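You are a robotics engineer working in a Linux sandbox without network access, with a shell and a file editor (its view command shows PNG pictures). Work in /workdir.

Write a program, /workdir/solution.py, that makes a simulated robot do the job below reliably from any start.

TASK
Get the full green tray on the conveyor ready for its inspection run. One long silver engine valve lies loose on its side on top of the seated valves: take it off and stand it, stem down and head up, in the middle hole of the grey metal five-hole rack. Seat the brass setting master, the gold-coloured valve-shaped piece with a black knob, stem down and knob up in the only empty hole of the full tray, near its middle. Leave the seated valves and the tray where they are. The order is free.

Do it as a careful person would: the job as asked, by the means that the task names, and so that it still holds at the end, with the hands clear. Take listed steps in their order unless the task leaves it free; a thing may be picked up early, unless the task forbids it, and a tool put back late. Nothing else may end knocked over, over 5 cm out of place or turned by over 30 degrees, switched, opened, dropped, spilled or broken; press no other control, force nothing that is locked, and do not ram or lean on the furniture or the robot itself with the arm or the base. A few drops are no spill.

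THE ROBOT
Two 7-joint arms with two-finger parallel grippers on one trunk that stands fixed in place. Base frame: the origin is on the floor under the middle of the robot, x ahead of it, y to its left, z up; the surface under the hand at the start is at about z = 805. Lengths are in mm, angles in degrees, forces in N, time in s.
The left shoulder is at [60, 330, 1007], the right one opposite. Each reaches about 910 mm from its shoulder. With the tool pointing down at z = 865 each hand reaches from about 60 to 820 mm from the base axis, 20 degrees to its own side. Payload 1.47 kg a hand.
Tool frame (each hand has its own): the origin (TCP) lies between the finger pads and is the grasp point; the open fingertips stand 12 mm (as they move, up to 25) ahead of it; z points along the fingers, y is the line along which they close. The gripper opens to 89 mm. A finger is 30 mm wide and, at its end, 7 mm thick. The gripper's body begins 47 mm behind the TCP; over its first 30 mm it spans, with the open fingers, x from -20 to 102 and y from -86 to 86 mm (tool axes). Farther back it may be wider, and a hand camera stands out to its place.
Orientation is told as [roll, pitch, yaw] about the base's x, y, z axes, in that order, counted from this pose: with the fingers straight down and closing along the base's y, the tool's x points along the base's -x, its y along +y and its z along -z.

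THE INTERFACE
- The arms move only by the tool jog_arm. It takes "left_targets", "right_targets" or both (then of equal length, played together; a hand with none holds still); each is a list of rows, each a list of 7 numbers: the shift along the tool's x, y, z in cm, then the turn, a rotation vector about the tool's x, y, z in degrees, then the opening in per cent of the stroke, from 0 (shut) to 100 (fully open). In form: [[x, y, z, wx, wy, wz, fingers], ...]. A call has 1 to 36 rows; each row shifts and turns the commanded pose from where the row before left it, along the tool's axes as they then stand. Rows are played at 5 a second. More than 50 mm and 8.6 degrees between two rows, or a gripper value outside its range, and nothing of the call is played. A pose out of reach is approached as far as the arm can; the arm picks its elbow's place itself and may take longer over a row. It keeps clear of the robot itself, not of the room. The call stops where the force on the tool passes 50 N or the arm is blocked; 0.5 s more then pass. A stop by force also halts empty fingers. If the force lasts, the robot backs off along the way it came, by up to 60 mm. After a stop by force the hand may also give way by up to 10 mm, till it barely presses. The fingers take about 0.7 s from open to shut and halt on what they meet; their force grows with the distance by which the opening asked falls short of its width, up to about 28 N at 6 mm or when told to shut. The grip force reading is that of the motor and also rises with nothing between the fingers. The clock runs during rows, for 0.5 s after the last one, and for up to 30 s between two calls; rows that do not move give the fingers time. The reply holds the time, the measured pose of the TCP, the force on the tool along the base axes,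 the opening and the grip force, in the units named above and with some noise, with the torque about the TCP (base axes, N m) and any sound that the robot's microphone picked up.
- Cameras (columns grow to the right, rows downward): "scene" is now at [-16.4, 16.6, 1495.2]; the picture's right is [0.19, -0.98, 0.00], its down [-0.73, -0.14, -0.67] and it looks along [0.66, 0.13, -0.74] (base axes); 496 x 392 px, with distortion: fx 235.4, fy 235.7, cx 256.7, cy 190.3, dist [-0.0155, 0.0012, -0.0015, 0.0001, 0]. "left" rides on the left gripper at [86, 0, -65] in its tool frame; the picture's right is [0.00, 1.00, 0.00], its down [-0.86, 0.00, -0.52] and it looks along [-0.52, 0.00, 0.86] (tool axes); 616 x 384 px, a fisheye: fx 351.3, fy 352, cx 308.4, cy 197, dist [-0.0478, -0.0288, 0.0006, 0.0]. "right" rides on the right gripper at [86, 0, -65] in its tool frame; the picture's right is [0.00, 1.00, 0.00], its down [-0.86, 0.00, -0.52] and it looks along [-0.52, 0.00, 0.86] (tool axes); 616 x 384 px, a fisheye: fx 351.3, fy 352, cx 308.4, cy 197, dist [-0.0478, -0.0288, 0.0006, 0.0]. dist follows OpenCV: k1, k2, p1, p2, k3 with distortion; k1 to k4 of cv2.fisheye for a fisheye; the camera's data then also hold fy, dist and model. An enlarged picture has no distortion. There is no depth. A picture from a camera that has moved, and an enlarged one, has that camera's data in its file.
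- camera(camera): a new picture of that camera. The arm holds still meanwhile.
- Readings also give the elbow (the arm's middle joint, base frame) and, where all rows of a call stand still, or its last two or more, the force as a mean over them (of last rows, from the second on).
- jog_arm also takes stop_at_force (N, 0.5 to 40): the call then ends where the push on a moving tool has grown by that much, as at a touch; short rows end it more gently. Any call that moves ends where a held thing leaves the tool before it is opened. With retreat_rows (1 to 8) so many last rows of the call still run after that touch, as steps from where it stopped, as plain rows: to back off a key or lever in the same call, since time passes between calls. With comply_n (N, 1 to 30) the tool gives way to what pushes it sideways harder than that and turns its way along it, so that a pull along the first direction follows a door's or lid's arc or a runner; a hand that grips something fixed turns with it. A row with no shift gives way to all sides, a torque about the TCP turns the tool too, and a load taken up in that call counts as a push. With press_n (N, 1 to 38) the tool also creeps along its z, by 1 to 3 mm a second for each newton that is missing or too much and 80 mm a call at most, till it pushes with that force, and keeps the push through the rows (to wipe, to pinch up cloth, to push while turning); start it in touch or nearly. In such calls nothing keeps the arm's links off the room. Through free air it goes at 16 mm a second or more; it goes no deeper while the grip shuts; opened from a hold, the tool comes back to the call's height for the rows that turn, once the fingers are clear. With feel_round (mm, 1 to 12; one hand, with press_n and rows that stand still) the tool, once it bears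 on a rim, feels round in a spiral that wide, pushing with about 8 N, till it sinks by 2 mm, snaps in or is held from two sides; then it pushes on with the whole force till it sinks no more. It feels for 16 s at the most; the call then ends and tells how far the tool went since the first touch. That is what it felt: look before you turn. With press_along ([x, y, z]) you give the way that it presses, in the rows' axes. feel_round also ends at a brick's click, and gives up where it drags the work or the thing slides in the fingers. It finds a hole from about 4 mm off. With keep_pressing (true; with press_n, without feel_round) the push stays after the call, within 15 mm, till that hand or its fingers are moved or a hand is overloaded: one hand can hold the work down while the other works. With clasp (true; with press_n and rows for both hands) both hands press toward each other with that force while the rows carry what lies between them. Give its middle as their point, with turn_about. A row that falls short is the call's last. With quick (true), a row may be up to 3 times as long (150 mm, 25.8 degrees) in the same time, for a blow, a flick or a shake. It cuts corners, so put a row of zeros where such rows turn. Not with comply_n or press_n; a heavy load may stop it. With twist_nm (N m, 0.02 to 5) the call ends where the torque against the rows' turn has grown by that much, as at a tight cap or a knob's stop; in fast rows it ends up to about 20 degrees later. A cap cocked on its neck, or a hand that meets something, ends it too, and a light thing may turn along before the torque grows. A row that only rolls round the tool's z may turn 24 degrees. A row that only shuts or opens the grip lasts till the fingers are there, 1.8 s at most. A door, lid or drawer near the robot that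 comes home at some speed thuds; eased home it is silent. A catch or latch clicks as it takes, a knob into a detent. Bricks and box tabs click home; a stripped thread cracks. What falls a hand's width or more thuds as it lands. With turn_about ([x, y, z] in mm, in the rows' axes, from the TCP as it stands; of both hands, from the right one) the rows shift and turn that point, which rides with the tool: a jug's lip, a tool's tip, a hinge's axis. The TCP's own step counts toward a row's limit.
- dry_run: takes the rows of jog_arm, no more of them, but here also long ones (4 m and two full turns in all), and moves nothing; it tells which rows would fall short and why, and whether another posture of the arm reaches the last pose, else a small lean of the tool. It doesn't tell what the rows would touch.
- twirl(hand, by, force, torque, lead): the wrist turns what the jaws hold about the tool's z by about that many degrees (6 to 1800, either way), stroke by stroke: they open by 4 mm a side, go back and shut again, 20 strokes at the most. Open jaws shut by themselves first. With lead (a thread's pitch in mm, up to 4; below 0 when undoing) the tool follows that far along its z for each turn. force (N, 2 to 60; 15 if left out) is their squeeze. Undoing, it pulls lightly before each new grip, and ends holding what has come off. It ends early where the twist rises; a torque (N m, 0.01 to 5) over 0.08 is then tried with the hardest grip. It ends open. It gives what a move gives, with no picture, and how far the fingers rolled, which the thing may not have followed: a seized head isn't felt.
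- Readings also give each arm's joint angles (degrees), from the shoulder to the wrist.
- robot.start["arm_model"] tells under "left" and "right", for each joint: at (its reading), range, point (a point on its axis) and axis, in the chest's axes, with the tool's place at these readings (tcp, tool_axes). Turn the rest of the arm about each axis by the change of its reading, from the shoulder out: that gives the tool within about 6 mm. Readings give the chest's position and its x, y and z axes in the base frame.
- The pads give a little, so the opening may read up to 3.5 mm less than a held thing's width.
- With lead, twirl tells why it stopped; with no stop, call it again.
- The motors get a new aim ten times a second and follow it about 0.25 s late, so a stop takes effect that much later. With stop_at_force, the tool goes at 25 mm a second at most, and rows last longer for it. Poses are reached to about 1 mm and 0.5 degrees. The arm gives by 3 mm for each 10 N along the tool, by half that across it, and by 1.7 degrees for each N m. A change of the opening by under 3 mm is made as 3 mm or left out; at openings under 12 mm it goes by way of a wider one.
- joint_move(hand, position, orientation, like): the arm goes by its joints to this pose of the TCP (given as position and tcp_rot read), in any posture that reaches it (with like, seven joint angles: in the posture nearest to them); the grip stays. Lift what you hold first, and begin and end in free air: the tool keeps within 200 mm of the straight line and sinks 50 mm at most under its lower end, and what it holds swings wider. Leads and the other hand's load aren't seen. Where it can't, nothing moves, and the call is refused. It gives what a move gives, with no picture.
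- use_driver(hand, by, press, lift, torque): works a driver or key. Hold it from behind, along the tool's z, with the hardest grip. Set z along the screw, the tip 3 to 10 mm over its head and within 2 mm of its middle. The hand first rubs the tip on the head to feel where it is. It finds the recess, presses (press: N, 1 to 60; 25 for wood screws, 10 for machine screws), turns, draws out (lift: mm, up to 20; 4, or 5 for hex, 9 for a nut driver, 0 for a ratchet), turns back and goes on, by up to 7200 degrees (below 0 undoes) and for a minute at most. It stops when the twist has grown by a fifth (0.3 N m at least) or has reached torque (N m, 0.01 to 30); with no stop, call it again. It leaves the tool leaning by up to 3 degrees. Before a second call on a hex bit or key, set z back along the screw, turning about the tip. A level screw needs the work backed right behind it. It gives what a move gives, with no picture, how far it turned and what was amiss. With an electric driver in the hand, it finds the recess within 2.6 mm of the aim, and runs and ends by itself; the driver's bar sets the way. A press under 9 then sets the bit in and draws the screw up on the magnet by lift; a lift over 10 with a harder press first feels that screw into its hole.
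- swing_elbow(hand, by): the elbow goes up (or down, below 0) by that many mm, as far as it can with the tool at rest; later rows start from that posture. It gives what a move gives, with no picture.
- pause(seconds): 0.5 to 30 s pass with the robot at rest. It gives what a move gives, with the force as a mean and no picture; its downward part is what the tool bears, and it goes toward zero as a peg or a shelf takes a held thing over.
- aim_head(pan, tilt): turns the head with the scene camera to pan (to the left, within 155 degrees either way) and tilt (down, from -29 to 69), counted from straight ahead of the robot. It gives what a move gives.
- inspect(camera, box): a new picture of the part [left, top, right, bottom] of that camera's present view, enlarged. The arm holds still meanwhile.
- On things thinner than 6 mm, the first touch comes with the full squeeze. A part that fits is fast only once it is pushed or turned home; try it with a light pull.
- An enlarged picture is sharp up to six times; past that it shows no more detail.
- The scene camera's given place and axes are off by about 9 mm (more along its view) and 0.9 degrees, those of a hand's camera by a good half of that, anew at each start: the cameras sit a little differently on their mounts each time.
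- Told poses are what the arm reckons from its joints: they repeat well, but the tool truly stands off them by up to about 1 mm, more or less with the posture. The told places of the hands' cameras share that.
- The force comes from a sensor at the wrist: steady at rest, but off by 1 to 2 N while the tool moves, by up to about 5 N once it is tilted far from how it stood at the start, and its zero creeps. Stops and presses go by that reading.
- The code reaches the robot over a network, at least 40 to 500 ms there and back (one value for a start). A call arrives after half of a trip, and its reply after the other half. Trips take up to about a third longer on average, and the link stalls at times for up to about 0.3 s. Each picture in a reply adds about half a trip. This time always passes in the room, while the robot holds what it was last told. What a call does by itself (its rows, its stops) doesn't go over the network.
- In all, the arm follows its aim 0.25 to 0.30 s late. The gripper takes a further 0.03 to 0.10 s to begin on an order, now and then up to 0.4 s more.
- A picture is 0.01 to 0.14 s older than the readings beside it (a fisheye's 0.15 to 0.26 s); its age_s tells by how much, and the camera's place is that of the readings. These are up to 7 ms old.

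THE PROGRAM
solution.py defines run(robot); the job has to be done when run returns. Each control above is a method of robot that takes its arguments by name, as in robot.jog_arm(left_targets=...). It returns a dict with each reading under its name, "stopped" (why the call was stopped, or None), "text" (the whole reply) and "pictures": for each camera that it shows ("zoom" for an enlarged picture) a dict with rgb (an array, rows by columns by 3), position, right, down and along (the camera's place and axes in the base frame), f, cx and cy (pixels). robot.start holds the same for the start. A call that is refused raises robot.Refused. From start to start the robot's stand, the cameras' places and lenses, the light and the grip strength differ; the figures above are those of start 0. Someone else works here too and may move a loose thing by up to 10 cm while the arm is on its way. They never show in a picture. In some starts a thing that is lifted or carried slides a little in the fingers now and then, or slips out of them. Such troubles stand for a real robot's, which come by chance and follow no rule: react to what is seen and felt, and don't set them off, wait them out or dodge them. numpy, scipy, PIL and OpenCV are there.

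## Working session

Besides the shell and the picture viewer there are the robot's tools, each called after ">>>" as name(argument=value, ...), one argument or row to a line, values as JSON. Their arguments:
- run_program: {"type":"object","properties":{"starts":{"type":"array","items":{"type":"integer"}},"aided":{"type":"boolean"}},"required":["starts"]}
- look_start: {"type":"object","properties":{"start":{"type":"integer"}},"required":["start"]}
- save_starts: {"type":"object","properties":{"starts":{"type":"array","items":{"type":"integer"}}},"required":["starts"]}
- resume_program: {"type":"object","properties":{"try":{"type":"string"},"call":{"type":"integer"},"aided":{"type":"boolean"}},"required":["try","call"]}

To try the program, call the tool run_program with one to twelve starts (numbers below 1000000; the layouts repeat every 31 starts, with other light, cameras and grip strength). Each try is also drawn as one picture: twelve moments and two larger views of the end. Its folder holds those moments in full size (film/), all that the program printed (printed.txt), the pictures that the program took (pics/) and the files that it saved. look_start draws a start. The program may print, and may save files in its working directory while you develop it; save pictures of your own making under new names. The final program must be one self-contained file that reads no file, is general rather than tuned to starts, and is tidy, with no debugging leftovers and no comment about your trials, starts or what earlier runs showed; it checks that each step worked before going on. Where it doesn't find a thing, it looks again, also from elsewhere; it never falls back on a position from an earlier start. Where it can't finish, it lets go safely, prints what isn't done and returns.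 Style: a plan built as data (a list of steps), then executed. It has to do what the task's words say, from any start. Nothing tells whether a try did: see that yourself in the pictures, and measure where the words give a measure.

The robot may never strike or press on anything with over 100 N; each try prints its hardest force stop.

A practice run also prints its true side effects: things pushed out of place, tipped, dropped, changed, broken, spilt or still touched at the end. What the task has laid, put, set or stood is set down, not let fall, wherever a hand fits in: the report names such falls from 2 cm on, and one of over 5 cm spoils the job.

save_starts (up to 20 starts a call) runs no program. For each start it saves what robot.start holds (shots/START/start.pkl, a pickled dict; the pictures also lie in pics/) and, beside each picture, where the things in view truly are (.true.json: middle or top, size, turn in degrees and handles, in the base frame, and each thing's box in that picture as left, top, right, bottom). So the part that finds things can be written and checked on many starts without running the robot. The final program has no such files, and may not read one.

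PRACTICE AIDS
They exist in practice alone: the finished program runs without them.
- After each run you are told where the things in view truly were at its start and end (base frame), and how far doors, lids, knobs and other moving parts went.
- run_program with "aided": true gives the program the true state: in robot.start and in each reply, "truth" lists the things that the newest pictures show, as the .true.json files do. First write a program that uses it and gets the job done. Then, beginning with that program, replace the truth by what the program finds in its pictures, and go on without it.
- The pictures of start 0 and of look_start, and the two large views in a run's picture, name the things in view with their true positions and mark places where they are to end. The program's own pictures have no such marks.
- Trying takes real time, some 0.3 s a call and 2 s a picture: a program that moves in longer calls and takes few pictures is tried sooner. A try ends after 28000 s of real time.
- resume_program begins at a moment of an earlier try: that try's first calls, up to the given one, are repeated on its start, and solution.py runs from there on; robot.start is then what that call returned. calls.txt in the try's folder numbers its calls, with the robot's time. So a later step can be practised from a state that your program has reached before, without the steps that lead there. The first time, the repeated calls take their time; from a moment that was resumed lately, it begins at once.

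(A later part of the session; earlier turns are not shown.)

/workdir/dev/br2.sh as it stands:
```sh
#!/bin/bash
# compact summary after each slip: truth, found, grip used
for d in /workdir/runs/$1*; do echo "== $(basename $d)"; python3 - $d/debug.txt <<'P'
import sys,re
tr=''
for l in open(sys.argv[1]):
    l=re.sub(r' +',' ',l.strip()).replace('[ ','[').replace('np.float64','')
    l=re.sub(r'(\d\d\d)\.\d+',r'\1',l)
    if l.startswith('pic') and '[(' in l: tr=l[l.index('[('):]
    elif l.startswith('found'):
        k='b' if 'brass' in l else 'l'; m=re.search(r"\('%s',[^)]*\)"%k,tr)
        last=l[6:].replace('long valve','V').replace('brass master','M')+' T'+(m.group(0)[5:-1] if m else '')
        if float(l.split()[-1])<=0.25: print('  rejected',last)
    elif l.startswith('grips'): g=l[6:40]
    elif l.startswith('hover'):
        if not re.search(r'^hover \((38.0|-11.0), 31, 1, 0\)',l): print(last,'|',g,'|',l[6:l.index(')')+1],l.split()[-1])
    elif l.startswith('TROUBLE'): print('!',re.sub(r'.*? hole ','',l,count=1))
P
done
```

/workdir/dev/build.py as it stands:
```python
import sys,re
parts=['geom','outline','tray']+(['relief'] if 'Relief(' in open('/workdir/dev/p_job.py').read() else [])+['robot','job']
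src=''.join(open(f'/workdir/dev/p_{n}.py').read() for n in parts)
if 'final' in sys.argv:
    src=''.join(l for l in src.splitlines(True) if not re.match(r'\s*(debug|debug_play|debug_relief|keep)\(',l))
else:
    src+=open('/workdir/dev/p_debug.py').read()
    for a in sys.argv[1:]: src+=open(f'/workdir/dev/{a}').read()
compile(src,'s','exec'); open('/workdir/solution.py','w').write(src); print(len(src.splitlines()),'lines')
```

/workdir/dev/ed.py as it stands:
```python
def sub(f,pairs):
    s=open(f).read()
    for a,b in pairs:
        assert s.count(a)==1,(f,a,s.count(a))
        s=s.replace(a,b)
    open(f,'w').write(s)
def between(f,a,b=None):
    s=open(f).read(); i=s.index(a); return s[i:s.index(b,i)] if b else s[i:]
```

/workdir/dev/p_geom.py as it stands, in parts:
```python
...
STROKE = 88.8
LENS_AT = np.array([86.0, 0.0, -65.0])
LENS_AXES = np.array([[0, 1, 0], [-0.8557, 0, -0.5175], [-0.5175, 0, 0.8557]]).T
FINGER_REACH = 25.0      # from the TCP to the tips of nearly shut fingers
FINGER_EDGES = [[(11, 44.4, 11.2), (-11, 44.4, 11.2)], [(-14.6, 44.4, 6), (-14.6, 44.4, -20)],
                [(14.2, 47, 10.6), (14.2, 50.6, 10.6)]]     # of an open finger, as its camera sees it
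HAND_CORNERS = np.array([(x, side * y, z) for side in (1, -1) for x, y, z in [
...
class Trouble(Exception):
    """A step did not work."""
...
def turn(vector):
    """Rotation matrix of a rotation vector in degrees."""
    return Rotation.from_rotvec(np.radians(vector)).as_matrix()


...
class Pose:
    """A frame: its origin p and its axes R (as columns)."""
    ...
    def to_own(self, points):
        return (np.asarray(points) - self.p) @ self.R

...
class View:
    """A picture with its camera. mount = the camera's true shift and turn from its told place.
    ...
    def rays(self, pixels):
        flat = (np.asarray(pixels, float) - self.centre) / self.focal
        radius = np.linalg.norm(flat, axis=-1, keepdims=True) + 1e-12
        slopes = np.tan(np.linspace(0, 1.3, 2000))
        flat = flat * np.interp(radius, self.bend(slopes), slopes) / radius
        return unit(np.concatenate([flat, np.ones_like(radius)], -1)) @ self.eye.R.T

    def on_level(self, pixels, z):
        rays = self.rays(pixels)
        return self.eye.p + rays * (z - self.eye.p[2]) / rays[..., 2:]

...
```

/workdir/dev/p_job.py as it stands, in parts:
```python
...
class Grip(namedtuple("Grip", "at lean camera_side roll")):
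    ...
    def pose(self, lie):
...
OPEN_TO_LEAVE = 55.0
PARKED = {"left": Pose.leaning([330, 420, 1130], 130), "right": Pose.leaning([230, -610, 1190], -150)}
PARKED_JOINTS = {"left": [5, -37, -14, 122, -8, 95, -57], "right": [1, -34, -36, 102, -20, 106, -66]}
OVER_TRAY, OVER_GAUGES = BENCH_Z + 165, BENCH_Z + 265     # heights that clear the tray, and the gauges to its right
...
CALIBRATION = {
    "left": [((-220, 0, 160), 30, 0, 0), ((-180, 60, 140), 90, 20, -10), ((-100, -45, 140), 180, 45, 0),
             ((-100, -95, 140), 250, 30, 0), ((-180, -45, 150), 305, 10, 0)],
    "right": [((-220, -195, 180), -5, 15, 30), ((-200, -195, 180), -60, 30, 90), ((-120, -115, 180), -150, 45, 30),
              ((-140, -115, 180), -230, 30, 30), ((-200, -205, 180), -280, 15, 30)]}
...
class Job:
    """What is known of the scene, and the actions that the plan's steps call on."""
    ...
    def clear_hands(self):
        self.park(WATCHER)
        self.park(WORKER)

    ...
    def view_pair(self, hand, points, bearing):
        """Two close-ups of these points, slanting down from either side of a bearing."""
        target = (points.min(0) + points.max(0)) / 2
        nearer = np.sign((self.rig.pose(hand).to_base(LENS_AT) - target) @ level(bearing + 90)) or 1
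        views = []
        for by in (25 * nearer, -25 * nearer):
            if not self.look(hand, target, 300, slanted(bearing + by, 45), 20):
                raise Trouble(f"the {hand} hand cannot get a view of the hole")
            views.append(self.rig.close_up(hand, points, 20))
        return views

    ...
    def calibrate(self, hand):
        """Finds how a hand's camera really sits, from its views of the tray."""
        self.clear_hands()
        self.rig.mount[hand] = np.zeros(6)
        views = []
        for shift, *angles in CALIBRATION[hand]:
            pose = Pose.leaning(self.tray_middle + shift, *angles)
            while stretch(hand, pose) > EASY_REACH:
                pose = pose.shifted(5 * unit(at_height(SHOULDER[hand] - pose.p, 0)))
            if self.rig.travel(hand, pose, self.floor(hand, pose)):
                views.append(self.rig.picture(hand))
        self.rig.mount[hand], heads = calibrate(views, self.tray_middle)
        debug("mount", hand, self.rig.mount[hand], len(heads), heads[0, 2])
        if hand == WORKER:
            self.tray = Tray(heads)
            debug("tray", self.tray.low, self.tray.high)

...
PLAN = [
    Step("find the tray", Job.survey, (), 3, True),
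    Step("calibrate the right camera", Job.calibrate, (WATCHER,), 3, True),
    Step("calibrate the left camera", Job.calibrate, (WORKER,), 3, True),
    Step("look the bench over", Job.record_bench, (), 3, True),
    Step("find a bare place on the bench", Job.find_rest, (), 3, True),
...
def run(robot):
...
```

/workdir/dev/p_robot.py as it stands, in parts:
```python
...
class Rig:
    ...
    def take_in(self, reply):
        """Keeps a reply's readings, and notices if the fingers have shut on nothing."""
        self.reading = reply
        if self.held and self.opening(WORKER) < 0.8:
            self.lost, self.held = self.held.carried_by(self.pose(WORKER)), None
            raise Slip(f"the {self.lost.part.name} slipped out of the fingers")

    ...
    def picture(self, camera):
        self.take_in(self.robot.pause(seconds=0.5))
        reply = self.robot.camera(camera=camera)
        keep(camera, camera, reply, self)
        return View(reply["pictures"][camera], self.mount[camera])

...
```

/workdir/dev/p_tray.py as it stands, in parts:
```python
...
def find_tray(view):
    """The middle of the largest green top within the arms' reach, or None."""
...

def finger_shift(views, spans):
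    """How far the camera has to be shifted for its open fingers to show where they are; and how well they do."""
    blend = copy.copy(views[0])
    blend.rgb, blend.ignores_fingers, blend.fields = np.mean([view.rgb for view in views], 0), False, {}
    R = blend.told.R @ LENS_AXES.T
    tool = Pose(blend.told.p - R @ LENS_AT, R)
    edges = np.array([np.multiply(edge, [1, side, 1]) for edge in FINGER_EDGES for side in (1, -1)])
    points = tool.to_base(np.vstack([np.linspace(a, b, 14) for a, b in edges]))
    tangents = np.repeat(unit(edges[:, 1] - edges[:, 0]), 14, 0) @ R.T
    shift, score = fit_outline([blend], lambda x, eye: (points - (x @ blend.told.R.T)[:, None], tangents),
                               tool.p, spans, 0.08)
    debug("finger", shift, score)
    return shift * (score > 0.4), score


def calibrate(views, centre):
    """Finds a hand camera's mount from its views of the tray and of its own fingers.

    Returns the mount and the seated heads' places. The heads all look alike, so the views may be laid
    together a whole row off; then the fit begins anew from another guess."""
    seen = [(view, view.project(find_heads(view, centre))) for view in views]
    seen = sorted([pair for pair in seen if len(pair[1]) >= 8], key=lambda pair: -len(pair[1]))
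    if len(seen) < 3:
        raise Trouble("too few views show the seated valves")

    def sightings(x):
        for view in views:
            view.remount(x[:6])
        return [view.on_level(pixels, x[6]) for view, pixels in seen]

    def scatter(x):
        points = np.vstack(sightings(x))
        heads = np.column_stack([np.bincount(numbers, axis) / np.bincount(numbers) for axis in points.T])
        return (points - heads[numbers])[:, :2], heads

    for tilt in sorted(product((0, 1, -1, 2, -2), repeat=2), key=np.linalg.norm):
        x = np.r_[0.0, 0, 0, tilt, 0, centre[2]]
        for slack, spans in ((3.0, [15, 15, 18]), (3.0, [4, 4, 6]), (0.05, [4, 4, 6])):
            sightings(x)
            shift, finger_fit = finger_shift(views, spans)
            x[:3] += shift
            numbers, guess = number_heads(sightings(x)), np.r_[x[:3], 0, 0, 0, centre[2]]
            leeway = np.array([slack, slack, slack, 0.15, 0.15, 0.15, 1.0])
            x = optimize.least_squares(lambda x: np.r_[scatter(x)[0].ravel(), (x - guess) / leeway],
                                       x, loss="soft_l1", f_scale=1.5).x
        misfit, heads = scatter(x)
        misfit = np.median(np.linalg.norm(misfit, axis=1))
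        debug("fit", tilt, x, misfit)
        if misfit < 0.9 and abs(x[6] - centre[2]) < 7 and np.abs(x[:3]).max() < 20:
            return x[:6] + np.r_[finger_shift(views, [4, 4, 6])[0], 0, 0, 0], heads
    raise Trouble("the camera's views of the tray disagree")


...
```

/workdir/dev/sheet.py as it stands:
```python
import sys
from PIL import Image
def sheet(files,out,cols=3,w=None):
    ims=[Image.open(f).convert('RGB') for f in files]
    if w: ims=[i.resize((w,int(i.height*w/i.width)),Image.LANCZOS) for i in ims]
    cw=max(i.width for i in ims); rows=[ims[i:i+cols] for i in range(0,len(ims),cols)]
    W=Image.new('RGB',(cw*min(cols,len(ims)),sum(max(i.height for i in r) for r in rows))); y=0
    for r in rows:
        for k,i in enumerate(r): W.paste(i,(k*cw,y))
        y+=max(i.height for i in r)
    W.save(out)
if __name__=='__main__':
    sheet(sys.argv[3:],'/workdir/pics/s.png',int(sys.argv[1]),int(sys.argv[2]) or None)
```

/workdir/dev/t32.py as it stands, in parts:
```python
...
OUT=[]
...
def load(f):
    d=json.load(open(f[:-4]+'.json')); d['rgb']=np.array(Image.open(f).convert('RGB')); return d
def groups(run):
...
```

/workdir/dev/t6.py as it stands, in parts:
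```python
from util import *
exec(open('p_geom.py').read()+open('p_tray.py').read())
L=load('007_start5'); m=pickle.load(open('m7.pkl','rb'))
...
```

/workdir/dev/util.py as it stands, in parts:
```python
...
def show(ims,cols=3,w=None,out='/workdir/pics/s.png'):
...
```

```bash
cd /workdir/dev; python3 - <<'E'
from ed import *
sub('p_tray.py',[
('''def finger_shift(views, spans):
''','''def finger_shift(views, lens, spans):
'''),
('blend.told.p - R @ LENS_AT, R)','blend.told.p - R @ lens, R)'),
('''def calibrate(views, centre):
    """Finds a hand camera's mount from its views of the tray and of its own fingers.

    Returns the mount and the seated heads' places. The heads all look alike, so the views may be laid
    together a whole row off; then the fit begins anew from another guess."""
''','''def calibrate(views, tools, centre):
    """Finds a hand camera's mount from its views, at these tool poses, of the tray and of its own fingers.

    Returns the mount and the seated heads' places. The heads all look alike, so the views may be laid
    together a whole row off; then the fit begins anew from another guess."""
'''),
('''        raise Trouble("too few views show the seated valves")
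''','''        raise Trouble("too few views show the seated valves")
    lens = np.mean([tool.to_own(view.told.p) for view, tool in zip(views, tools)], 0)
'''),
('''            shift, finger_fit = finger_shift(views, spans)
            x[:3] += shift
''','''            x[:3] += finger_shift(views, lens, spans)
'''),
('''np.r_[finger_shift(views, [4, 4, 6])[0], 0, 0, 0]''','''np.r_[finger_shift(views, lens, [4, 4, 6]), 0, 0, 0]'''),
('''to show where they are; and how well they do."""''','''to show where they are; 0 if they don't show."""'''),
('return shift * (score > 0.4), score','return shift * (score > 0.4)'),
('np.abs(x[:3]).max() < 20','np.abs(x[:3]).max() < 25'),
('[15, 15, 18]','[15, 18, 20]'),
])
sub('p_job.py',[('''        views = []
        for shift, *angles in CALIBRATION[hand]:''','''        views, tools = [], []
        for shift, *angles in CALIBRATION[hand]:'''),
('''                views.append(self.rig.picture(hand))
        self.rig.mount[hand], heads = calibrate(views, self.tray_middle)''','''                views.append(self.rig.picture(hand))
                tools.append(self.rig.pose(hand))
        self.rig.mount[hand], heads = calibrate(views, tools, self.tray_middle)''')])
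sub('p_geom.py',[('LENS_AT = np.array([86.0, 0.0, -65.0])','LENS_AT = np.array([86.3, 0.0, -65.0])'),
('''[[(11, 44.4, 11.2), (-11, 44.4, 11.2)], [(-14.6, 44.4, 6), (-14.6, 44.4, -20)],
                [(14.2, 47, 10.6), (14.2, 50.6, 10.6)]]''','''[[(11, 44.4, 11.2), (-11, 44.4, 11.2)], [(-14.3, 44.4, 6), (-14.3, 44.4, -20)],
                [(14.5, 47, 10.6), (14.5, 50.6, 10.6)]]''')])
E
cat > t41.py <<'E'
import os
os.environ['OMP_NUM_THREADS']=os.environ['OPENBLAS_NUM_THREADS']='1'
import t32; from t32 import *
from multiprocessing import Pool
cv2.setNumThreads(1)
L0,A0=LENS_AT.copy(),LENS_AXES.copy()
def tools_of(views,lens):
    return [Pose(v.told.p-v.told.R@t32.LENS_AXES.T@lens,v.told.R@t32.LENS_AXES.T) for v in views]
def one(run):
    scene,gs=groups(run); mid=find_tray(View(load(scene))); out=[]; rng=np.random.default_rng(int(run.split('start')[1]))
    for g in gs[:1]+gs[-1:]:
        t32.LENS_AXES=A0
        pics=[load(f) for f in g]; views=[View(p) for p in pics]
        lens=L0+([3,0,3.2] if '118' in run and 'left' in g[0] else 0)
        tools=tools_of(views,lens); m,h=calibrate(views,tools,mid)
        true=[View(p,m).eye for p in pics]
        if '118' in run: print(m,h[0,2])
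        for k in range(6):
            e=rng.normal(size=6)*[5,5,8,.6,.6,.6]; OUT.clear()
            R=turn(-e[3:]); told=[Pose(t.p-t.R@R@e[:3],t.R@R) for t in true]
            t32.LENS_AXES=tools[0].R.T@told[0].R
            vs=[View(dict(p,position=t.p,right=t.R[:,0],down=t.R[:,1],along=t.R[:,2])) for p,t in zip(pics,told)]
            try: mm,hh=calibrate(vs,tools,mid)
            except Trouble as t: out.append(('FAIL',run[14:],e)); continue
            out.append((np.abs(mm-e)[:3].max(),np.abs(mm-e)[3:].max(),sum(o[0]=='fit' for o in OUT),run[14:],e))
    return out
if __name__=='__main__':
    runs=[r for p in sys.argv[1:] for r in sorted(glob.glob(f'/workdir/runs/{p}*'))]
    res=sum(Pool(2).map(one,runs),[])
    ok=[r for r in res if r[0]!='FAIL']
    print(len(res),'fails',[r for r in res if r[0]=='FAIL'])
    print('pct',np.percentile([r[0] for r in ok],[50,90,99,100]),np.percentile([r[1] for r in ok],[50,90,99,100]),np.bincount([r[2] for r in ok]))
    for r in sorted(ok,key=lambda r:-r[0])[:5]: print(r)
E
time python3 t41.py 027 022
```

```text
[-3.97  1.03  8.23  0.39 -0.06  0.17] 927.9714620962102
[ -5.88  10.88 -12.29   0.25   0.35   0.02] 926.6692852112221
216 fails []
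pct [0.09 0.17 0.26 0.34] [0.05 0.08 0.12 0.13] [  0 208   5   2   0   0   0   0   1]
(np.float64(0.33749082393298924), np.float64(0.13413557468512727), 1, '027_start107', array([ 1.9 , -9.44, -0.35,  1.07, -0.9 ,  0.36]))
(np.float64(0.29407051620961844), np.float64(0.11292735881606186), 1, '027_start107', array([ 0.12, -5.34,  1.52,  0.28, -0.83,  0.61]))
(np.float64(0.26230468032917137), np.float64(0.10640894966711834), 1, '027_start115', array([-0.  ,  1.17,  2.88,  0.9 , -0.68,  0.29]))
(np.float64(0.24768225490906737), np.float64(0.11678033583332159), 1, '027_start111', array([ 4.9 , -1.36, -4.64, -0.04, -0.58,  0.38]))
(np.float64(0.2179654855252826), np.float64(0.12168724672770215), 1, '022_start104', array([ 6.95, -0.04,  7.3 ,  0.94, -0.84,  0.84]))
real	4m25.806s
user	8m7.321s
sys	0m24.118s
```

```bash
cd /workdir/dev; cat > x_lamp.py <<'E'

_survey = Job.survey
def survey(self):
    self.clear_hands()
    self.rig.take_in(self.rig.robot.aim_head(pan=-55, tilt=25))
    self.rig.picture("scene")
    _survey(self)
Job.survey = survey
PLAN[0] = PLAN[0]._replace(action=survey)
E
python3 build.py x_lamp.py
```

```text
1661 lines
```

>>> run_program(
  starts=[118,107],
  aided=true,
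)

```text
start 118: the program ran to its end; ended at 610 s after 301 calls; force stops 0; side effects: none; picture: runs/029_start118/film.png
truly, at the start (base frame, mm): long engine valve middle [720.0, -5.0, 938.0], turned 180.0 degrees; third rack hole top [265.0, -325.0, 813.0], turned 0.0 degrees; brass setting master middle [310.0, 170.0, 814.0], turned 0.0 degrees; leak tester flap middle [523.0, -410.0, 1016.0], turned to 100.0 degrees (shut 0.0, open 100.0); gauge set button middle [405.0, -273.0, 857.0], slid to -0.0 (shut 0.0, open 4.0); gauge power button middle [405.0, -227.0, 857.0], slid to -0.0 (shut 0.0, open 4.0); conveyor emergency stop middle [522.0, -100.0, 893.0], slid to 0.0 (shut 0.0, open 8.0); leak test button middle [395.0, -440.0, 851.0], slid to -0.0 (shut 0.0, open 4.0); power switch middle [528.0, -40.0, 872.0], turned to 90.0 degrees (shut 0.0, open 90.0); valve sample rack middle [265.0, -325.0, 826.0], turned 0.0 degrees; outfeed out button middle [528.0, 110.0, 865.0], slid to -0.0 (shut 0.0, open 4.0); outfeed in button middle [528.0, 155.0, 865.0], slid to -0.0 (shut 0.0, open 4.0); engine valve middle [652.0, -76.0, 882.0], turned 0.0 degrees; belt stop button middle [528.0, 65.0, 865.0], slid to -0.0 (shut 0.0, open 4.0); tray clamp switch middle [528.0, 15.0, 872.0], turned to 0.0 degrees (shut 0.0, open 90.0); infeed out button middle [528.0, 200.0, 865.0], slid to -0.0 (shut 0.0, open 4.0)
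truly, at the end (base frame, mm): long engine valve middle [265.0, -328.0, 868.0], turned 95.0 degrees; third rack hole top [265.0, -325.0, 813.0], turned 0.0 degrees; brass setting master middle [769.0, 88.0, 891.0], turned 55.0 degrees; first clamp rod middle [546.0, 437.0, 874.0], slid to -0.0 (shut 0.0, open 32.0); reject bin middle [280.0, -600.0, 835.0], turned 2.0 degrees; infeed in button middle [528.0, 245.0, 865.0], slid to -0.0 (shut 0.0, open 4.0); engine valve middle [629.0, 370.0, 882.0], turned 0.0 degrees; rework bin middle [280.0, -720.0, 835.0], turned -3.0 degrees; engine valve middle [629.0, 323.0, 882.0], turned 0.0 degrees; leak tester flap middle [523.0, -410.0, 1016.0], turned to 100.0 degrees (shut 0.0, open 100.0); infeed out button middle [528.0, 200.0, 865.0], slid to -0.0 (shut 0.0, open 4.0); engine valve middle [652.0, 347.0, 882.0], turned 0.0 degrees; engine valve middle [629.0, 276.0, 882.0], turned 0.0 degrees; engine valve middle [652.0, 300.0, 882.0], turned 0.0 degrees; leak test button middle [395.0, -440.0, 851.0], slid to -0.0 (shut 0.0, open 4.0); engine valve middle [675.0, 370.0, 882.0], turned 0.0 degrees
truly, parts that move: leak tester flap turns from 0 (shut) to 100 (open) degrees: 100 at the start, 100 to 100 on the way, 100 at the end; gauge set button slides from 0 (shut) to 4 (open) mm: -0 at the start, -0 to -0 on the way, -0 at the end; gauge power button slides from 0 (shut) to 4 (open) mm: -0 at the start, -0 to -0 on the way, -0 at the end; conveyor emergency stop slides from 0 (shut) to 8 (open) mm: 0 at the start, 0 to 0 on the way, 0 at the end; leak test button slides from 0 (shut) to 4 (open) mm: -0 at the start, -0 to -0 on the way, -0 at the end; power switch turns from 0 (shut) to 90 (open) degrees: 90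 at the start, 90 to 90 on the way, 90 at the end; outfeed out button slides from 0 (shut) to 4 (open) mm: -0 at the start, -0 to -0 on the way, -0 at the end; outfeed in button slides from 0 (shut) to 4 (open) mm: -0 at the start, -0 to -0 on the way, -0 at the end
Trying to stand the loose valve in the rack's middle hole: the long valve slipped out of the fingers.
Done.

start 107: the program ran to its end; ended at 510 s after 271 calls; force stops 0; side effects: none; picture: runs/029_start107/film.png
truly, at the start (base frame, mm): long engine valve middle [720.0, -5.0, 938.0], turned 180.0 degrees; third rack hole top [265.0, -325.0, 813.0], turned 0.0 degrees; brass setting master middle [310.0, 170.0, 814.0], turned 0.0 degrees; infeed out button middle [528.0, 200.0, 865.0], slid to -0.0 (shut 0.0, open 4.0); outfeed in button middle [528.0, 155.0, 865.0], slid to -0.0 (shut 0.0, open 4.0); infeed in button middle [528.0, 245.0, 865.0], slid to -0.0 (shut 0.0, open 4.0); outfeed out button middle [528.0, 110.0, 865.0], slid to -0.0 (shut 0.0, open 4.0); belt stop button middle [528.0, 65.0, 865.0], slid to -0.0 (shut 0.0, open 4.0); engine valve middle [629.0, 182.0, 882.0], turned 0.0 degrees; engine valve middle [629.0, 229.0, 882.0], turned 0.0 degrees; engine valve middle [629.0, 135.0, 882.0], turned 0.0 degrees; engine valve middle [629.0, 276.0, 882.0], turned 0.0 degrees; engine valve middle [629.0, 88.0, 882.0], turned 0.0 degrees; engine valve middle [652.0, 206.0, 882.0], turned 0.0 degrees; engine valve middle [652.0, 159.0, 882.0], turned 0.0 degrees; tray clamp switch middle [528.0, 15.0, 872.0], turned to 0.0 degrees (shut 0.0, open 90.0)
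truly, at the end (base frame, mm): long engine valve middle [269.0, -326.0, 868.0], turned 73.0 degrees; third rack hole top [265.0, -325.0, 813.0], turned 0.0 degrees; brass setting master middle [768.0, 90.0, 891.0], turned 55.0 degrees; first clamp rod middle [546.0, 437.0, 874.0], slid to -0.0 (shut 0.0, open 32.0); reject bin middle [280.0, -600.0, 835.0], turned 2.0 degrees; infeed in button middle [528.0, 245.0, 865.0], slid to -0.0 (shut 0.0, open 4.0); engine valve middle [629.0, 370.0, 882.0], turned 0.0 degrees; rework bin middle [280.0, -720.0, 835.0], turned -3.0 degrees; engine valve middle [629.0, 323.0, 882.0], turned 0.0 degrees; leak tester flap middle [523.0, -410.0, 1016.0], turned to 100.0 degrees (shut 0.0, open 100.0); infeed out button middle [528.0, 200.0, 865.0], slid to -0.0 (shut 0.0, open 4.0); engine valve middle [652.0, 347.0, 882.0], turned 0.0 degrees; engine valve middle [629.0, 276.0, 882.0], turned 0.0 degrees; engine valve middle [652.0, 300.0, 882.0], turned 0.0 degrees; engine valve middle [675.0, 370.0, 882.0], turned 0.0 degrees; leak test button middle [395.0, -440.0, 851.0], slid to -0.0 (shut 0.0, open 4.0)
truly, parts that move: infeed out button slides from 0 (shut) to 4 (open) mm: -0 at the start, -0 to -0 on the way, -0 at the end; outfeed in button slides from 0 (shut) to 4 (open) mm: -0 at the start, -0 to -0 on the way, -0 at the end; infeed in button slides from 0 (shut) to 4 (open) mm: -0 at the start, -0 to -0 on the way, -0 at the end; outfeed out button slides from 0 (shut) to 4 (open) mm: -0 at the start, -0 to -0 on the way, -0 at the end; belt stop button slides from 0 (shut) to 4 (open) mm: -0 at the start, -0 to -0 on the way, -0 at the end; tray clamp switch turns from 0 (shut) to 90 (open) degrees: 0 at the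 start, 0 to 0 on the way, 0 at the end; first clamp rod slides from 0 (shut) to 32 (open) mm: -0 at the start, -0 to -0 on the way, -0 at the end; leak tester flap turns from 0 (shut) to 100 (open) degrees: 100 at the start, 100 to 100 on the way, 100 at the end
Done.
```

```bash
cd /workdir/dev; ./br2.sh 029; grep -h -E "^mount|^short|^in hand" ../runs/029*/debug.txt | cut -c1-150; ls ../runs/029_start107/pics/*scene.png; python3 sheet.py 1 900 $(ls ../runs/029_start107/pics/*scene.png | sed -n 2p)
```

```text
== 029_start107
V [776 -5.24 942] [666 -4.45 932] 0.62 T 720, -5, 938, 180, 84 | 8 [(3.9, 0.0, (38.0, -24, 1, 0)),  | (38.0, -24, 1, 0) 0.74
== 029_start118
V [774 -4.85 943] [665 -4.44 931] 0.59 T 720, -5, 938, 180, 84 | 8 [(4.0, 0.0, (38.0, -24, 1, 0)),  | (38.0, -24, 1, 0) 0.72
! the long valve slipped out of the fingers
V [759 -4.73 942 ] [649 -8.02 930] 0.65 T 704, -7, 937, 121, 83 | 6 [(3.9, 0.0, (38.0, -24, 1, 0)),  | (38.0, -24, 1, 0) 0.76
mount right [ -2.34   4.9  -10.64  -0.42   0.41   0.12] 95 927.84
mount left [ 1.45 -2.41  8.04 -0.05  0.31  0.18] 110 927.02
in hand [ 265.25 -327.44  981.59] [ 266.19 -328.26  871.6 ] 0.53 was [ 266.55 -325.97  983.61] [ 266.76 -326.3   873.61]
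short -0.76
in hand [ 768.61   88.04 1055.77] [768.93  88.47 955.77] 0.59 was [ 769.42   89.19 1054.32] [769.18  89.24 954.32]
short 1.07
mount right [-4.01  0.97  8.21  0.36 -0.04  0.16] 109 928.36
mount left [ -5.69  11.7  -12.2    0.31   0.32   0.03] 112 927.43
in hand [ 264.24 -327.25  981.08] [ 264.71 -325.87  871.09] 0.57 was [ 264.57 -326.03  981.89] [ 265.11 -325.09  871.89]
short -0.38
in hand [ 768.61   89.62 1054.91] [769.18  89.38 954.92] 0.55 was [ 768.29   90.18 1053.52] [768.    90.28 953.52]
short -0.58
../runs/029_start107/pics/000_scene.png
../runs/029_start107/pics/009_scene.png
../runs/029_start107/pics/012_scene.png
```

View /workdir/pics/s.png

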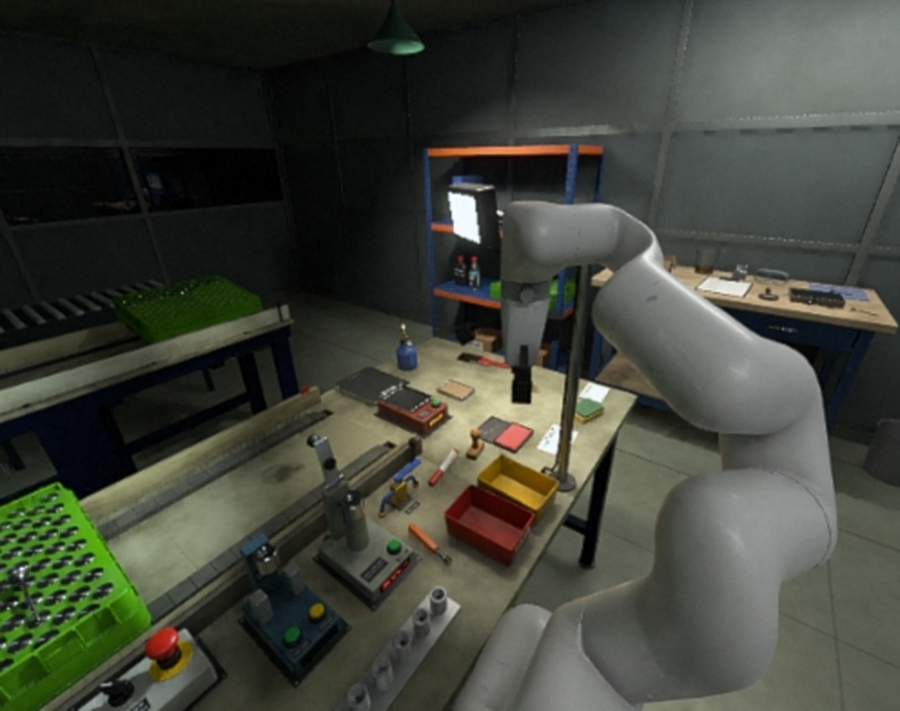

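```bash
cd /workdir/dev; cat > t42.py <<'E'
import t32; from t32 import *
ims=[]
for run in ('029_start107','029_start118'):
    v=View(load(f'/workdir/runs/{run}/pics/009_scene.png')); k=496/900
    print(v.eye.p)
    if '107' in run:
        base=v.on_level(np.array([565,483])*k,805); print('post',base)
        r=v.rays(np.array([472,212])*k); print('head ray',[ (v.eye.p+r*d).round() for d in (700,800,900,1000)])
    ims.append(cv2.resize(v.rgb[60:220,200:400],None,fx=3,fy=3,interpolation=cv2.INTER_CUBIC))
Image.fromarray(np.hstack(ims)).save('/workdir/pics/s.png')
E
python3 t42.py
```

```text
[ -42.6  -85.  1534.1]
post [ 190.97 -845.81  805.  ]
head ray [array([ 347., -660., 1451.]), array([ 403., -742., 1439.]), array([ 459., -825., 1427.]), array([ 515., -907., 1416.])]
[ -42.4  -85.  1534.3]
```

```bash
cd /workdir/dev; python3 - <<'E'
from ed import *
sub('p_job.py',[('[230, -610, 1190]','[220, -570, 1190]'),('[1, -34, -36, 102, -20, 106, -66]','[2, -40, -33, 107, -20, 105, -62]')])
E
python3 build.py final; awk 'length>120{print FNR": "length}' ../solution.py; python3 lint.py; sed -n '/^def finger_shift/,/^class Tray/p' ../solution.py; md5sum ../solution.py
```

```text
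1596 lines
smoothest unused locals {'sums'}
outline unused locals {'eye'}
[]
def finger_shift(views, lens, spans):
    """How far the camera has to be shifted for its open fingers to show where they are; 0 if they don't show."""
    blend = copy.copy(views[0])
    blend.rgb, blend.ignores_fingers, blend.fields = np.mean([view.rgb for view in views], 0), False, {}
    R = blend.told.R @ LENS_AXES.T
    tool = Pose(blend.told.p - R @ lens, R)
    edges = np.array([np.multiply(edge, [1, side, 1]) for edge in FINGER_EDGES for side in (1, -1)])
    points = tool.to_base(np.vstack([np.linspace(a, b, 14) for a, b in edges]))
    tangents = np.repeat(unit(edges[:, 1] - edges[:, 0]), 14, 0) @ R.T
    shift, score = fit_outline([blend], lambda x, eye: (points - (x @ blend.told.R.T)[:, None], tangents),
                               tool.p, spans, 0.08)
    return shift * (score > 0.4)


def calibrate(views, tools, centre):
    """Finds a hand camera's mount from its views, at these tool poses, of the tray and of its own fingers.

    Returns the mount and the seated heads' places. The heads all look alike, so the views may be laid
    together a whole row off; then the fit begins anew from another guess."""
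    seen = [(view, view.project(find_heads(view, centre))) for view in views]
    seen = sorted([pair for pair in seen if len(pair[1]) >= 8], key=lambda pair: -len(pair[1]))
    if len(seen) < 3:
        raise Trouble("too few views show the seated valves")
    lens = np.mean([tool.to_own(view.told.p) for view, tool in zip(views, tools)], 0)

    def sightings(x):
        for view in views:
            view.remount(x[:6])
        return [view.on_level(pixels, x[6]) for view, pixels in seen]

    def scatter(x):
        points = np.vstack(sightings(x))
        heads = np.column_stack([np.bincount(numbers, axis) / np.bincount(numbers) for axis in points.T])
        return (points - heads[numbers])[:, :2], heads

    for tilt in sorted(product((0, 1, -1, 2, -2), repeat=2), key=np.linalg.norm):
        x = np.r_[0.0, 0, 0, tilt, 0, centre[2]]
        for slack, spans in ((3.0, [15, 18, 20]), (3.0, [4, 4, 6]), (0.05, [4, 4, 6])):
            sightings(x)
            x[:3] += finger_shift(views, lens, spans)
            numbers, guess = number_heads(sightings(x)), np.r_[x[:3], 0, 0, 0, centre[2]]
            leeway = np.array([slack, slack, slack, 0.15, 0.15, 0.15, 1.0])
            x = optimize.least_squares(lambda x: np.r_[scatter(x)[0].ravel(), (x - guess) / leeway],
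                                       x, loss="soft_l1", f_scale=1.5).x
        misfit, heads = scatter(x)
        misfit = np.median(np.linalg.norm(misfit, axis=1))
        if misfit < 0.9 and abs(x[6] - centre[2]) < 7 and np.abs(x[:3]).max() < 25:
            return x[:6] + np.r_[finger_shift(views, lens, [4, 4, 6]), 0, 0, 0], heads
    raise Trouble("the camera's views of the tray disagree")


class Tray:
411960620dec68d5c25152716485d0c2  ../solution.py
```

>>> run_program(
  starts=[119,120,121,122,123,124,125,126,127,128,129,130],
  aided=false,
)

```text
start 119: the program ran to its end; ended at 555 s after 268 calls; force stops 0; side effects: none; picture: runs/030_start119/film.png
truly, at the start (base frame, mm): long engine valve middle [720.0, -5.0, 938.0], turned 180.0 degrees; third rack hole top [265.0, -325.0, 813.0], turned 0.0 degrees; brass setting master middle [310.0, 170.0, 814.0], turned 0.0 degrees; gauge power button middle [405.0, -227.0, 857.0], slid to -0.0 (shut 0.0, open 4.0); gauge set button middle [405.0, -273.0, 857.0], slid to -0.0 (shut 0.0, open 4.0); conveyor emergency stop middle [522.0, -100.0, 893.0], slid to 0.0 (shut 0.0, open 8.0); leak tester flap middle [523.0, -410.0, 1016.0], turned to 100.0 degrees (shut 0.0, open 100.0); power switch middle [528.0, -40.0, 872.0], turned to 90.0 degrees (shut 0.0, open 90.0); outfeed out button middle [528.0, 110.0, 865.0], slid to -0.0 (shut 0.0, open 4.0); belt stop button middle [528.0, 65.0, 865.0], slid to -0.0 (shut 0.0, open 4.0); outfeed in button middle [528.0, 155.0, 865.0], slid to -0.0 (shut 0.0, open 4.0); valve sample rack middle [265.0, -325.0, 826.0], turned 0.0 degrees; tray clamp switch middle [528.0, 15.0, 872.0], turned to 0.0 degrees (shut 0.0, open 90.0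); infeed out button middle [528.0, 200.0, 865.0], slid to -0.0 (shut 0.0, open 4.0); engine valve middle [629.0, 88.0, 882.0], turned 0.0 degrees; engine valve middle [629.0, 135.0, 882.0], turned 0.0 degrees
truly, at the end (base frame, mm): long engine valve middle [269.0, -324.0, 868.0], turned 92.0 degrees; third rack hole top [265.0, -325.0, 813.0], turned 0.0 degrees; brass setting master middle [770.0, 88.0, 891.0], turned 51.0 degrees; first clamp rod middle [546.0, 437.0, 874.0], slid to -0.0 (shut 0.0, open 32.0); reject bin middle [280.0, -600.0, 835.0], turned 2.0 degrees; infeed in button middle [528.0, 245.0, 865.0], slid to -0.0 (shut 0.0, open 4.0); engine valve middle [629.0, 370.0, 882.0], turned 0.0 degrees; leak tester flap middle [523.0, -410.0, 1016.0], turned to 100.0 degrees (shut 0.0, open 100.0); engine valve middle [629.0, 323.0, 882.0], turned 0.0 degrees; infeed out button middle [528.0, 200.0, 865.0], slid to -0.0 (shut 0.0, open 4.0); rework bin middle [280.0, -720.0, 835.0], turned -3.0 degrees; engine valve middle [652.0, 347.0, 882.0], turned 0.0 degrees; engine valve middle [629.0, 276.0, 882.0], turned 0.0 degrees; leak test button middle [395.0, -440.0, 851.0], slid to -0.0 (shut 0.0, open 4.0); magnetic lifter middle [363.0, -504.0, 814.0], turned 80.0 degrees; engine valve middle [652.0, 300.0, 882.0], turned 0.0 degrees
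truly, parts that move: gauge power button slides from 0 (shut) to 4 (open) mm: -0 at the start, -0 to -0 on the way, -0 at the end; gauge set button slides from 0 (shut) to 4 (open) mm: -0 at the start, -0 to -0 on the way, -0 at the end; conveyor emergency stop slides from 0 (shut) to 8 (open) mm: 0 at the start, 0 to 0 on the way, 0 at the end; leak tester flap turns from 0 (shut) to 100 (open) degrees: 100 at the start, 100 to 100 on the way, 100 at the end; power switch turns from 0 (shut) to 90 (open) degrees: 90 at the start, 90 to 90 on the way, 90 at the end; outfeed out button slides from 0 (shut) to 4 (open) mm: -0 at the start, -0 to -0 on the way, -0 at the end; belt stop button slides from 0 (shut) to 4 (open) mm: -0 at the start, -0 to -0 on the way, -0 at the end; outfeed in button slides from 0 (shut) to 4 (open) mm: -0 at the start, -0 to -0 on the way, -0 at the end
Done.

start 120: the program ran to its end; ended at 1208 s after 552 calls; force stops 0; side effects: none; picture: runs/030_start120/film.png
truly, at the start (base frame, mm): long engine valve middle [720.0, -5.0, 938.0], turned 180.0 degrees; third rack hole top [265.0, -325.0, 813.0], turned 0.0 degrees; brass setting master middle [310.0, 170.0, 814.0], turned 0.0 degrees; gauge power button middle [405.0, -227.0, 857.0], slid to -0.0 (shut 0.0, open 4.0); conveyor emergency stop middle [522.0, -100.0, 893.0], slid to 0.0 (shut 0.0, open 8.0); outfeed out button middle [528.0, 110.0, 865.0], slid to -0.0 (shut 0.0, open 4.0); gauge set button middle [405.0, -273.0, 857.0], slid to -0.0 (shut 0.0, open 4.0); outfeed in button middle [528.0, 155.0, 865.0], slid to -0.0 (shut 0.0, open 4.0); belt stop button middle [528.0, 65.0, 865.0], slid to -0.0 (shut 0.0, open 4.0); tray clamp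 switch middle [528.0, 15.0, 872.0], turned to 0.0 degrees (shut 0.0, open 90.0); leak tester flap middle [523.0, -410.0, 1016.0], turned to 100.0 degrees (shut 0.0, open 100.0); infeed out button middle [528.0, 200.0, 865.0], slid to -0.0 (shut 0.0, open 4.0); infeed in button middle [528.0, 245.0, 865.0], slid to -0.0 (shut 0.0, open 4.0); power switch middle [528.0, -40.0, 872.0], turned to 90.0 degrees (shut 0.0, open 90.0); engine valve middle [629.0, 88.0, 882.0], turned 0.0 degrees; engine valve middle [629.0, 135.0, 882.0], turned 0.0 degrees
truly, at the end (base frame, mm): long engine valve middle [269.0, -324.0, 868.0], turned 93.0 degrees; third rack hole top [265.0, -325.0, 813.0], turned 0.0 degrees; brass setting master middle [769.0, 88.0, 891.0], turned 38.0 degrees; first clamp rod middle [546.0, 437.0, 874.0], slid to -0.0 (shut 0.0, open 32.0); reject bin middle [280.0, -600.0, 835.0], turned 2.0 degrees; infeed in button middle [528.0, 245.0, 865.0], slid to -0.0 (shut 0.0, open 4.0); engine valve middle [629.0, 370.0, 882.0], turned 0.0 degrees; leak tester flap middle [523.0, -410.0, 1016.0], turned to 100.0 degrees (shut 0.0, open 100.0); engine valve middle [629.0, 323.0, 882.0], turned 0.0 degrees; infeed out button middle [528.0, 200.0, 865.0], slid to -0.0 (shut 0.0, open 4.0); engine valve middle [652.0, 347.0, 882.0], turned 0.0 degrees; rework bin middle [280.0, -720.0, 835.0], turned -3.0 degrees; engine valve middle [629.0, 276.0, 882.0], turned 0.0 degrees; leak test button middle [395.0, -440.0, 851.0], slid to -0.0 (shut 0.0, open 4.0); engine valve middle [652.0, 300.0, 882.0], turned 0.0 degrees; magnetic lifter middle [363.0, -504.0, 814.0], turned 80.0 degrees
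truly, parts that move: gauge power button slides from 0 (shut) to 4 (open) mm: -0 at the start, -0 to -0 on the way, -0 at the end; conveyor emergency stop slides from 0 (shut) to 8 (open) mm: 0 at the start, 0 to 0 on the way, 0 at the end; outfeed out button slides from 0 (shut) to 4 (open) mm: -0 at the start, -0 to -0 on the way, -0 at the end; gauge set button slides from 0 (shut) to 4 (open) mm: -0 at the start, -0 to -0 on the way, -0 at the end; outfeed in button slides from 0 (shut) to 4 (open) mm: -0 at the start, -0 to -0 on the way, -0 at the end; belt stop button slides from 0 (shut) to 4 (open) mm: -0 at the start, -0 to -0 on the way, -0 at the end; tray clamp switch turns from 0 (shut) to 90 (open) degrees: 0 at the start, 0 to 0 on the way, 0 at the end; leak tester flap turns from 0 (shut) to 100 (open) degrees: 100 at the start, 100 to 100 on the way, 100 at the end
Trying to stand the loose valve in the rack's middle hole: the long valve slipped out of the fingers.
Trying to stand the loose valve in the rack's middle hole: the long valve slipped out of the fingers.
Trying to stand the loose valve in the rack's middle hole: the long valve slipped out of the fingers.
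Trying to seat the brass master in the tray's empty hole: the brass master slipped out of the fingers.
Trying to seat the brass master in the tray's empty hole: the brass master slipped out of the fingers.
Trying to seat the brass master in the tray's empty hole: the brass master slipped out of the fingers.
Trying to seat the brass master in the tray's empty hole: the brass master slipped out of the fingers.
Done.

start 121: the program ran to its end; ended at 665 s after 270 calls; force stops 0; side effects: none; picture: runs/030_start121/film.png
truly, at the start (base frame, mm): long engine valve middle [720.0, -5.0, 938.0], turned 180.0 degrees; third rack hole top [265.0, -325.0, 813.0], turned 0.0 degrees; brass setting master middle [310.0, 170.0, 814.0], turned 0.0 degrees; gauge power button middle [405.0, -227.0, 857.0], slid to -0.0 (shut 0.0, open 4.0); conveyor emergency stop middle [522.0, -100.0, 893.0], slid to 0.0 (shut 0.0, open 8.0); outfeed out button middle [528.0, 110.0, 865.0], slid to -0.0 (shut 0.0, open 4.0); gauge set button middle [405.0, -273.0, 857.0], slid to -0.0 (shut 0.0, open 4.0); belt stop button middle [528.0, 65.0, 865.0], slid to -0.0 (shut 0.0, open 4.0); outfeed in button middle [528.0, 155.0, 865.0], slid to -0.0 (shut 0.0, open 4.0); tray clamp switch middle [528.0, 15.0, 872.0], turned to 0.0 degrees (shut 0.0, open 90.0); infeed out button middle [528.0, 200.0, 865.0], slid to -0.0 (shut 0.0, open 4.0); leak tester flap middle [523.0, -410.0, 1016.0], turned to 100.0 degrees (shut 0.0, open 100.0); power switch middle [528.0, -40.0, 872.0], turned to 90.0 degrees (shut 0.0, open 90.0); infeed in button middle [528.0, 245.0, 865.0], slid to -0.0 (shut 0.0, open 4.0); engine valve middle [629.0, 88.0, 882.0], turned 0.0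 degrees; engine valve middle [629.0, 135.0, 882.0], turned 0.0 degrees
truly, at the end (base frame, mm): long engine valve middle [269.0, -326.0, 868.0], turned 98.0 degrees; third rack hole top [265.0, -325.0, 813.0], turned 0.0 degrees; brass setting master middle [768.0, 89.0, 891.0], turned 57.0 degrees; first clamp rod middle [546.0, 437.0, 874.0], slid to -0.0 (shut 0.0, open 32.0); reject bin middle [280.0, -600.0, 835.0], turned 2.0 degrees; infeed in button middle [528.0, 245.0, 865.0], slid to -0.0 (shut 0.0, open 4.0); engine valve middle [629.0, 370.0, 882.0], turned 0.0 degrees; leak tester flap middle [523.0, -410.0, 1016.0], turned to 100.0 degrees (shut 0.0, open 100.0); engine valve middle [629.0, 323.0, 882.0], turned 0.0 degrees; infeed out button middle [528.0, 200.0, 865.0], slid to -0.0 (shut 0.0, open 4.0); engine valve middle [652.0, 347.0, 882.0], turned 0.0 degrees; rework bin middle [280.0, -720.0, 835.0], turned -3.0 degrees; engine valve middle [629.0, 276.0, 882.0], turned 0.0 degrees; leak test button middle [395.0, -440.0, 851.0], slid to -0.0 (shut 0.0, open 4.0); engine valve middle [652.0, 300.0, 882.0], turned 0.0 degrees; magnetic lifter middle [363.0, -504.0, 814.0], turned 80.0 degrees
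truly, parts that move: gauge power button slides from 0 (shut) to 4 (open) mm: -0 at the start, -0 to -0 on the way, -0 at the end; conveyor emergency stop slides from 0 (shut) to 8 (open) mm: 0 at the start, 0 to 0 on the way, 0 at the end; outfeed out button slides from 0 (shut) to 4 (open) mm: -0 at the start, -0 to -0 on the way, -0 at the end; gauge set button slides from 0 (shut) to 4 (open) mm: -0 at the start, -0 to -0 on the way, -0 at the end; belt stop button slides from 0 (shut) to 4 (open) mm: -0 at the start, -0 to -0 on the way, -0 at the end; outfeed in button slides from 0 (shut) to 4 (open) mm: -0 at the start, -0 to -0 on the way, -0 at the end; tray clamp switch turns from 0 (shut) to 90 (open) degrees: 0 at the start, 0 to 0 on the way, 0 at the end; infeed out button slides from 0 (shut) to 4 (open) mm: -0 at the start, -0 to -0 on the way, -0 at the end
Done.

start 122: the program ran to its end; ended at 765 s after 376 calls; force stops 0; side effects: none; picture: runs/030_start122/film.png
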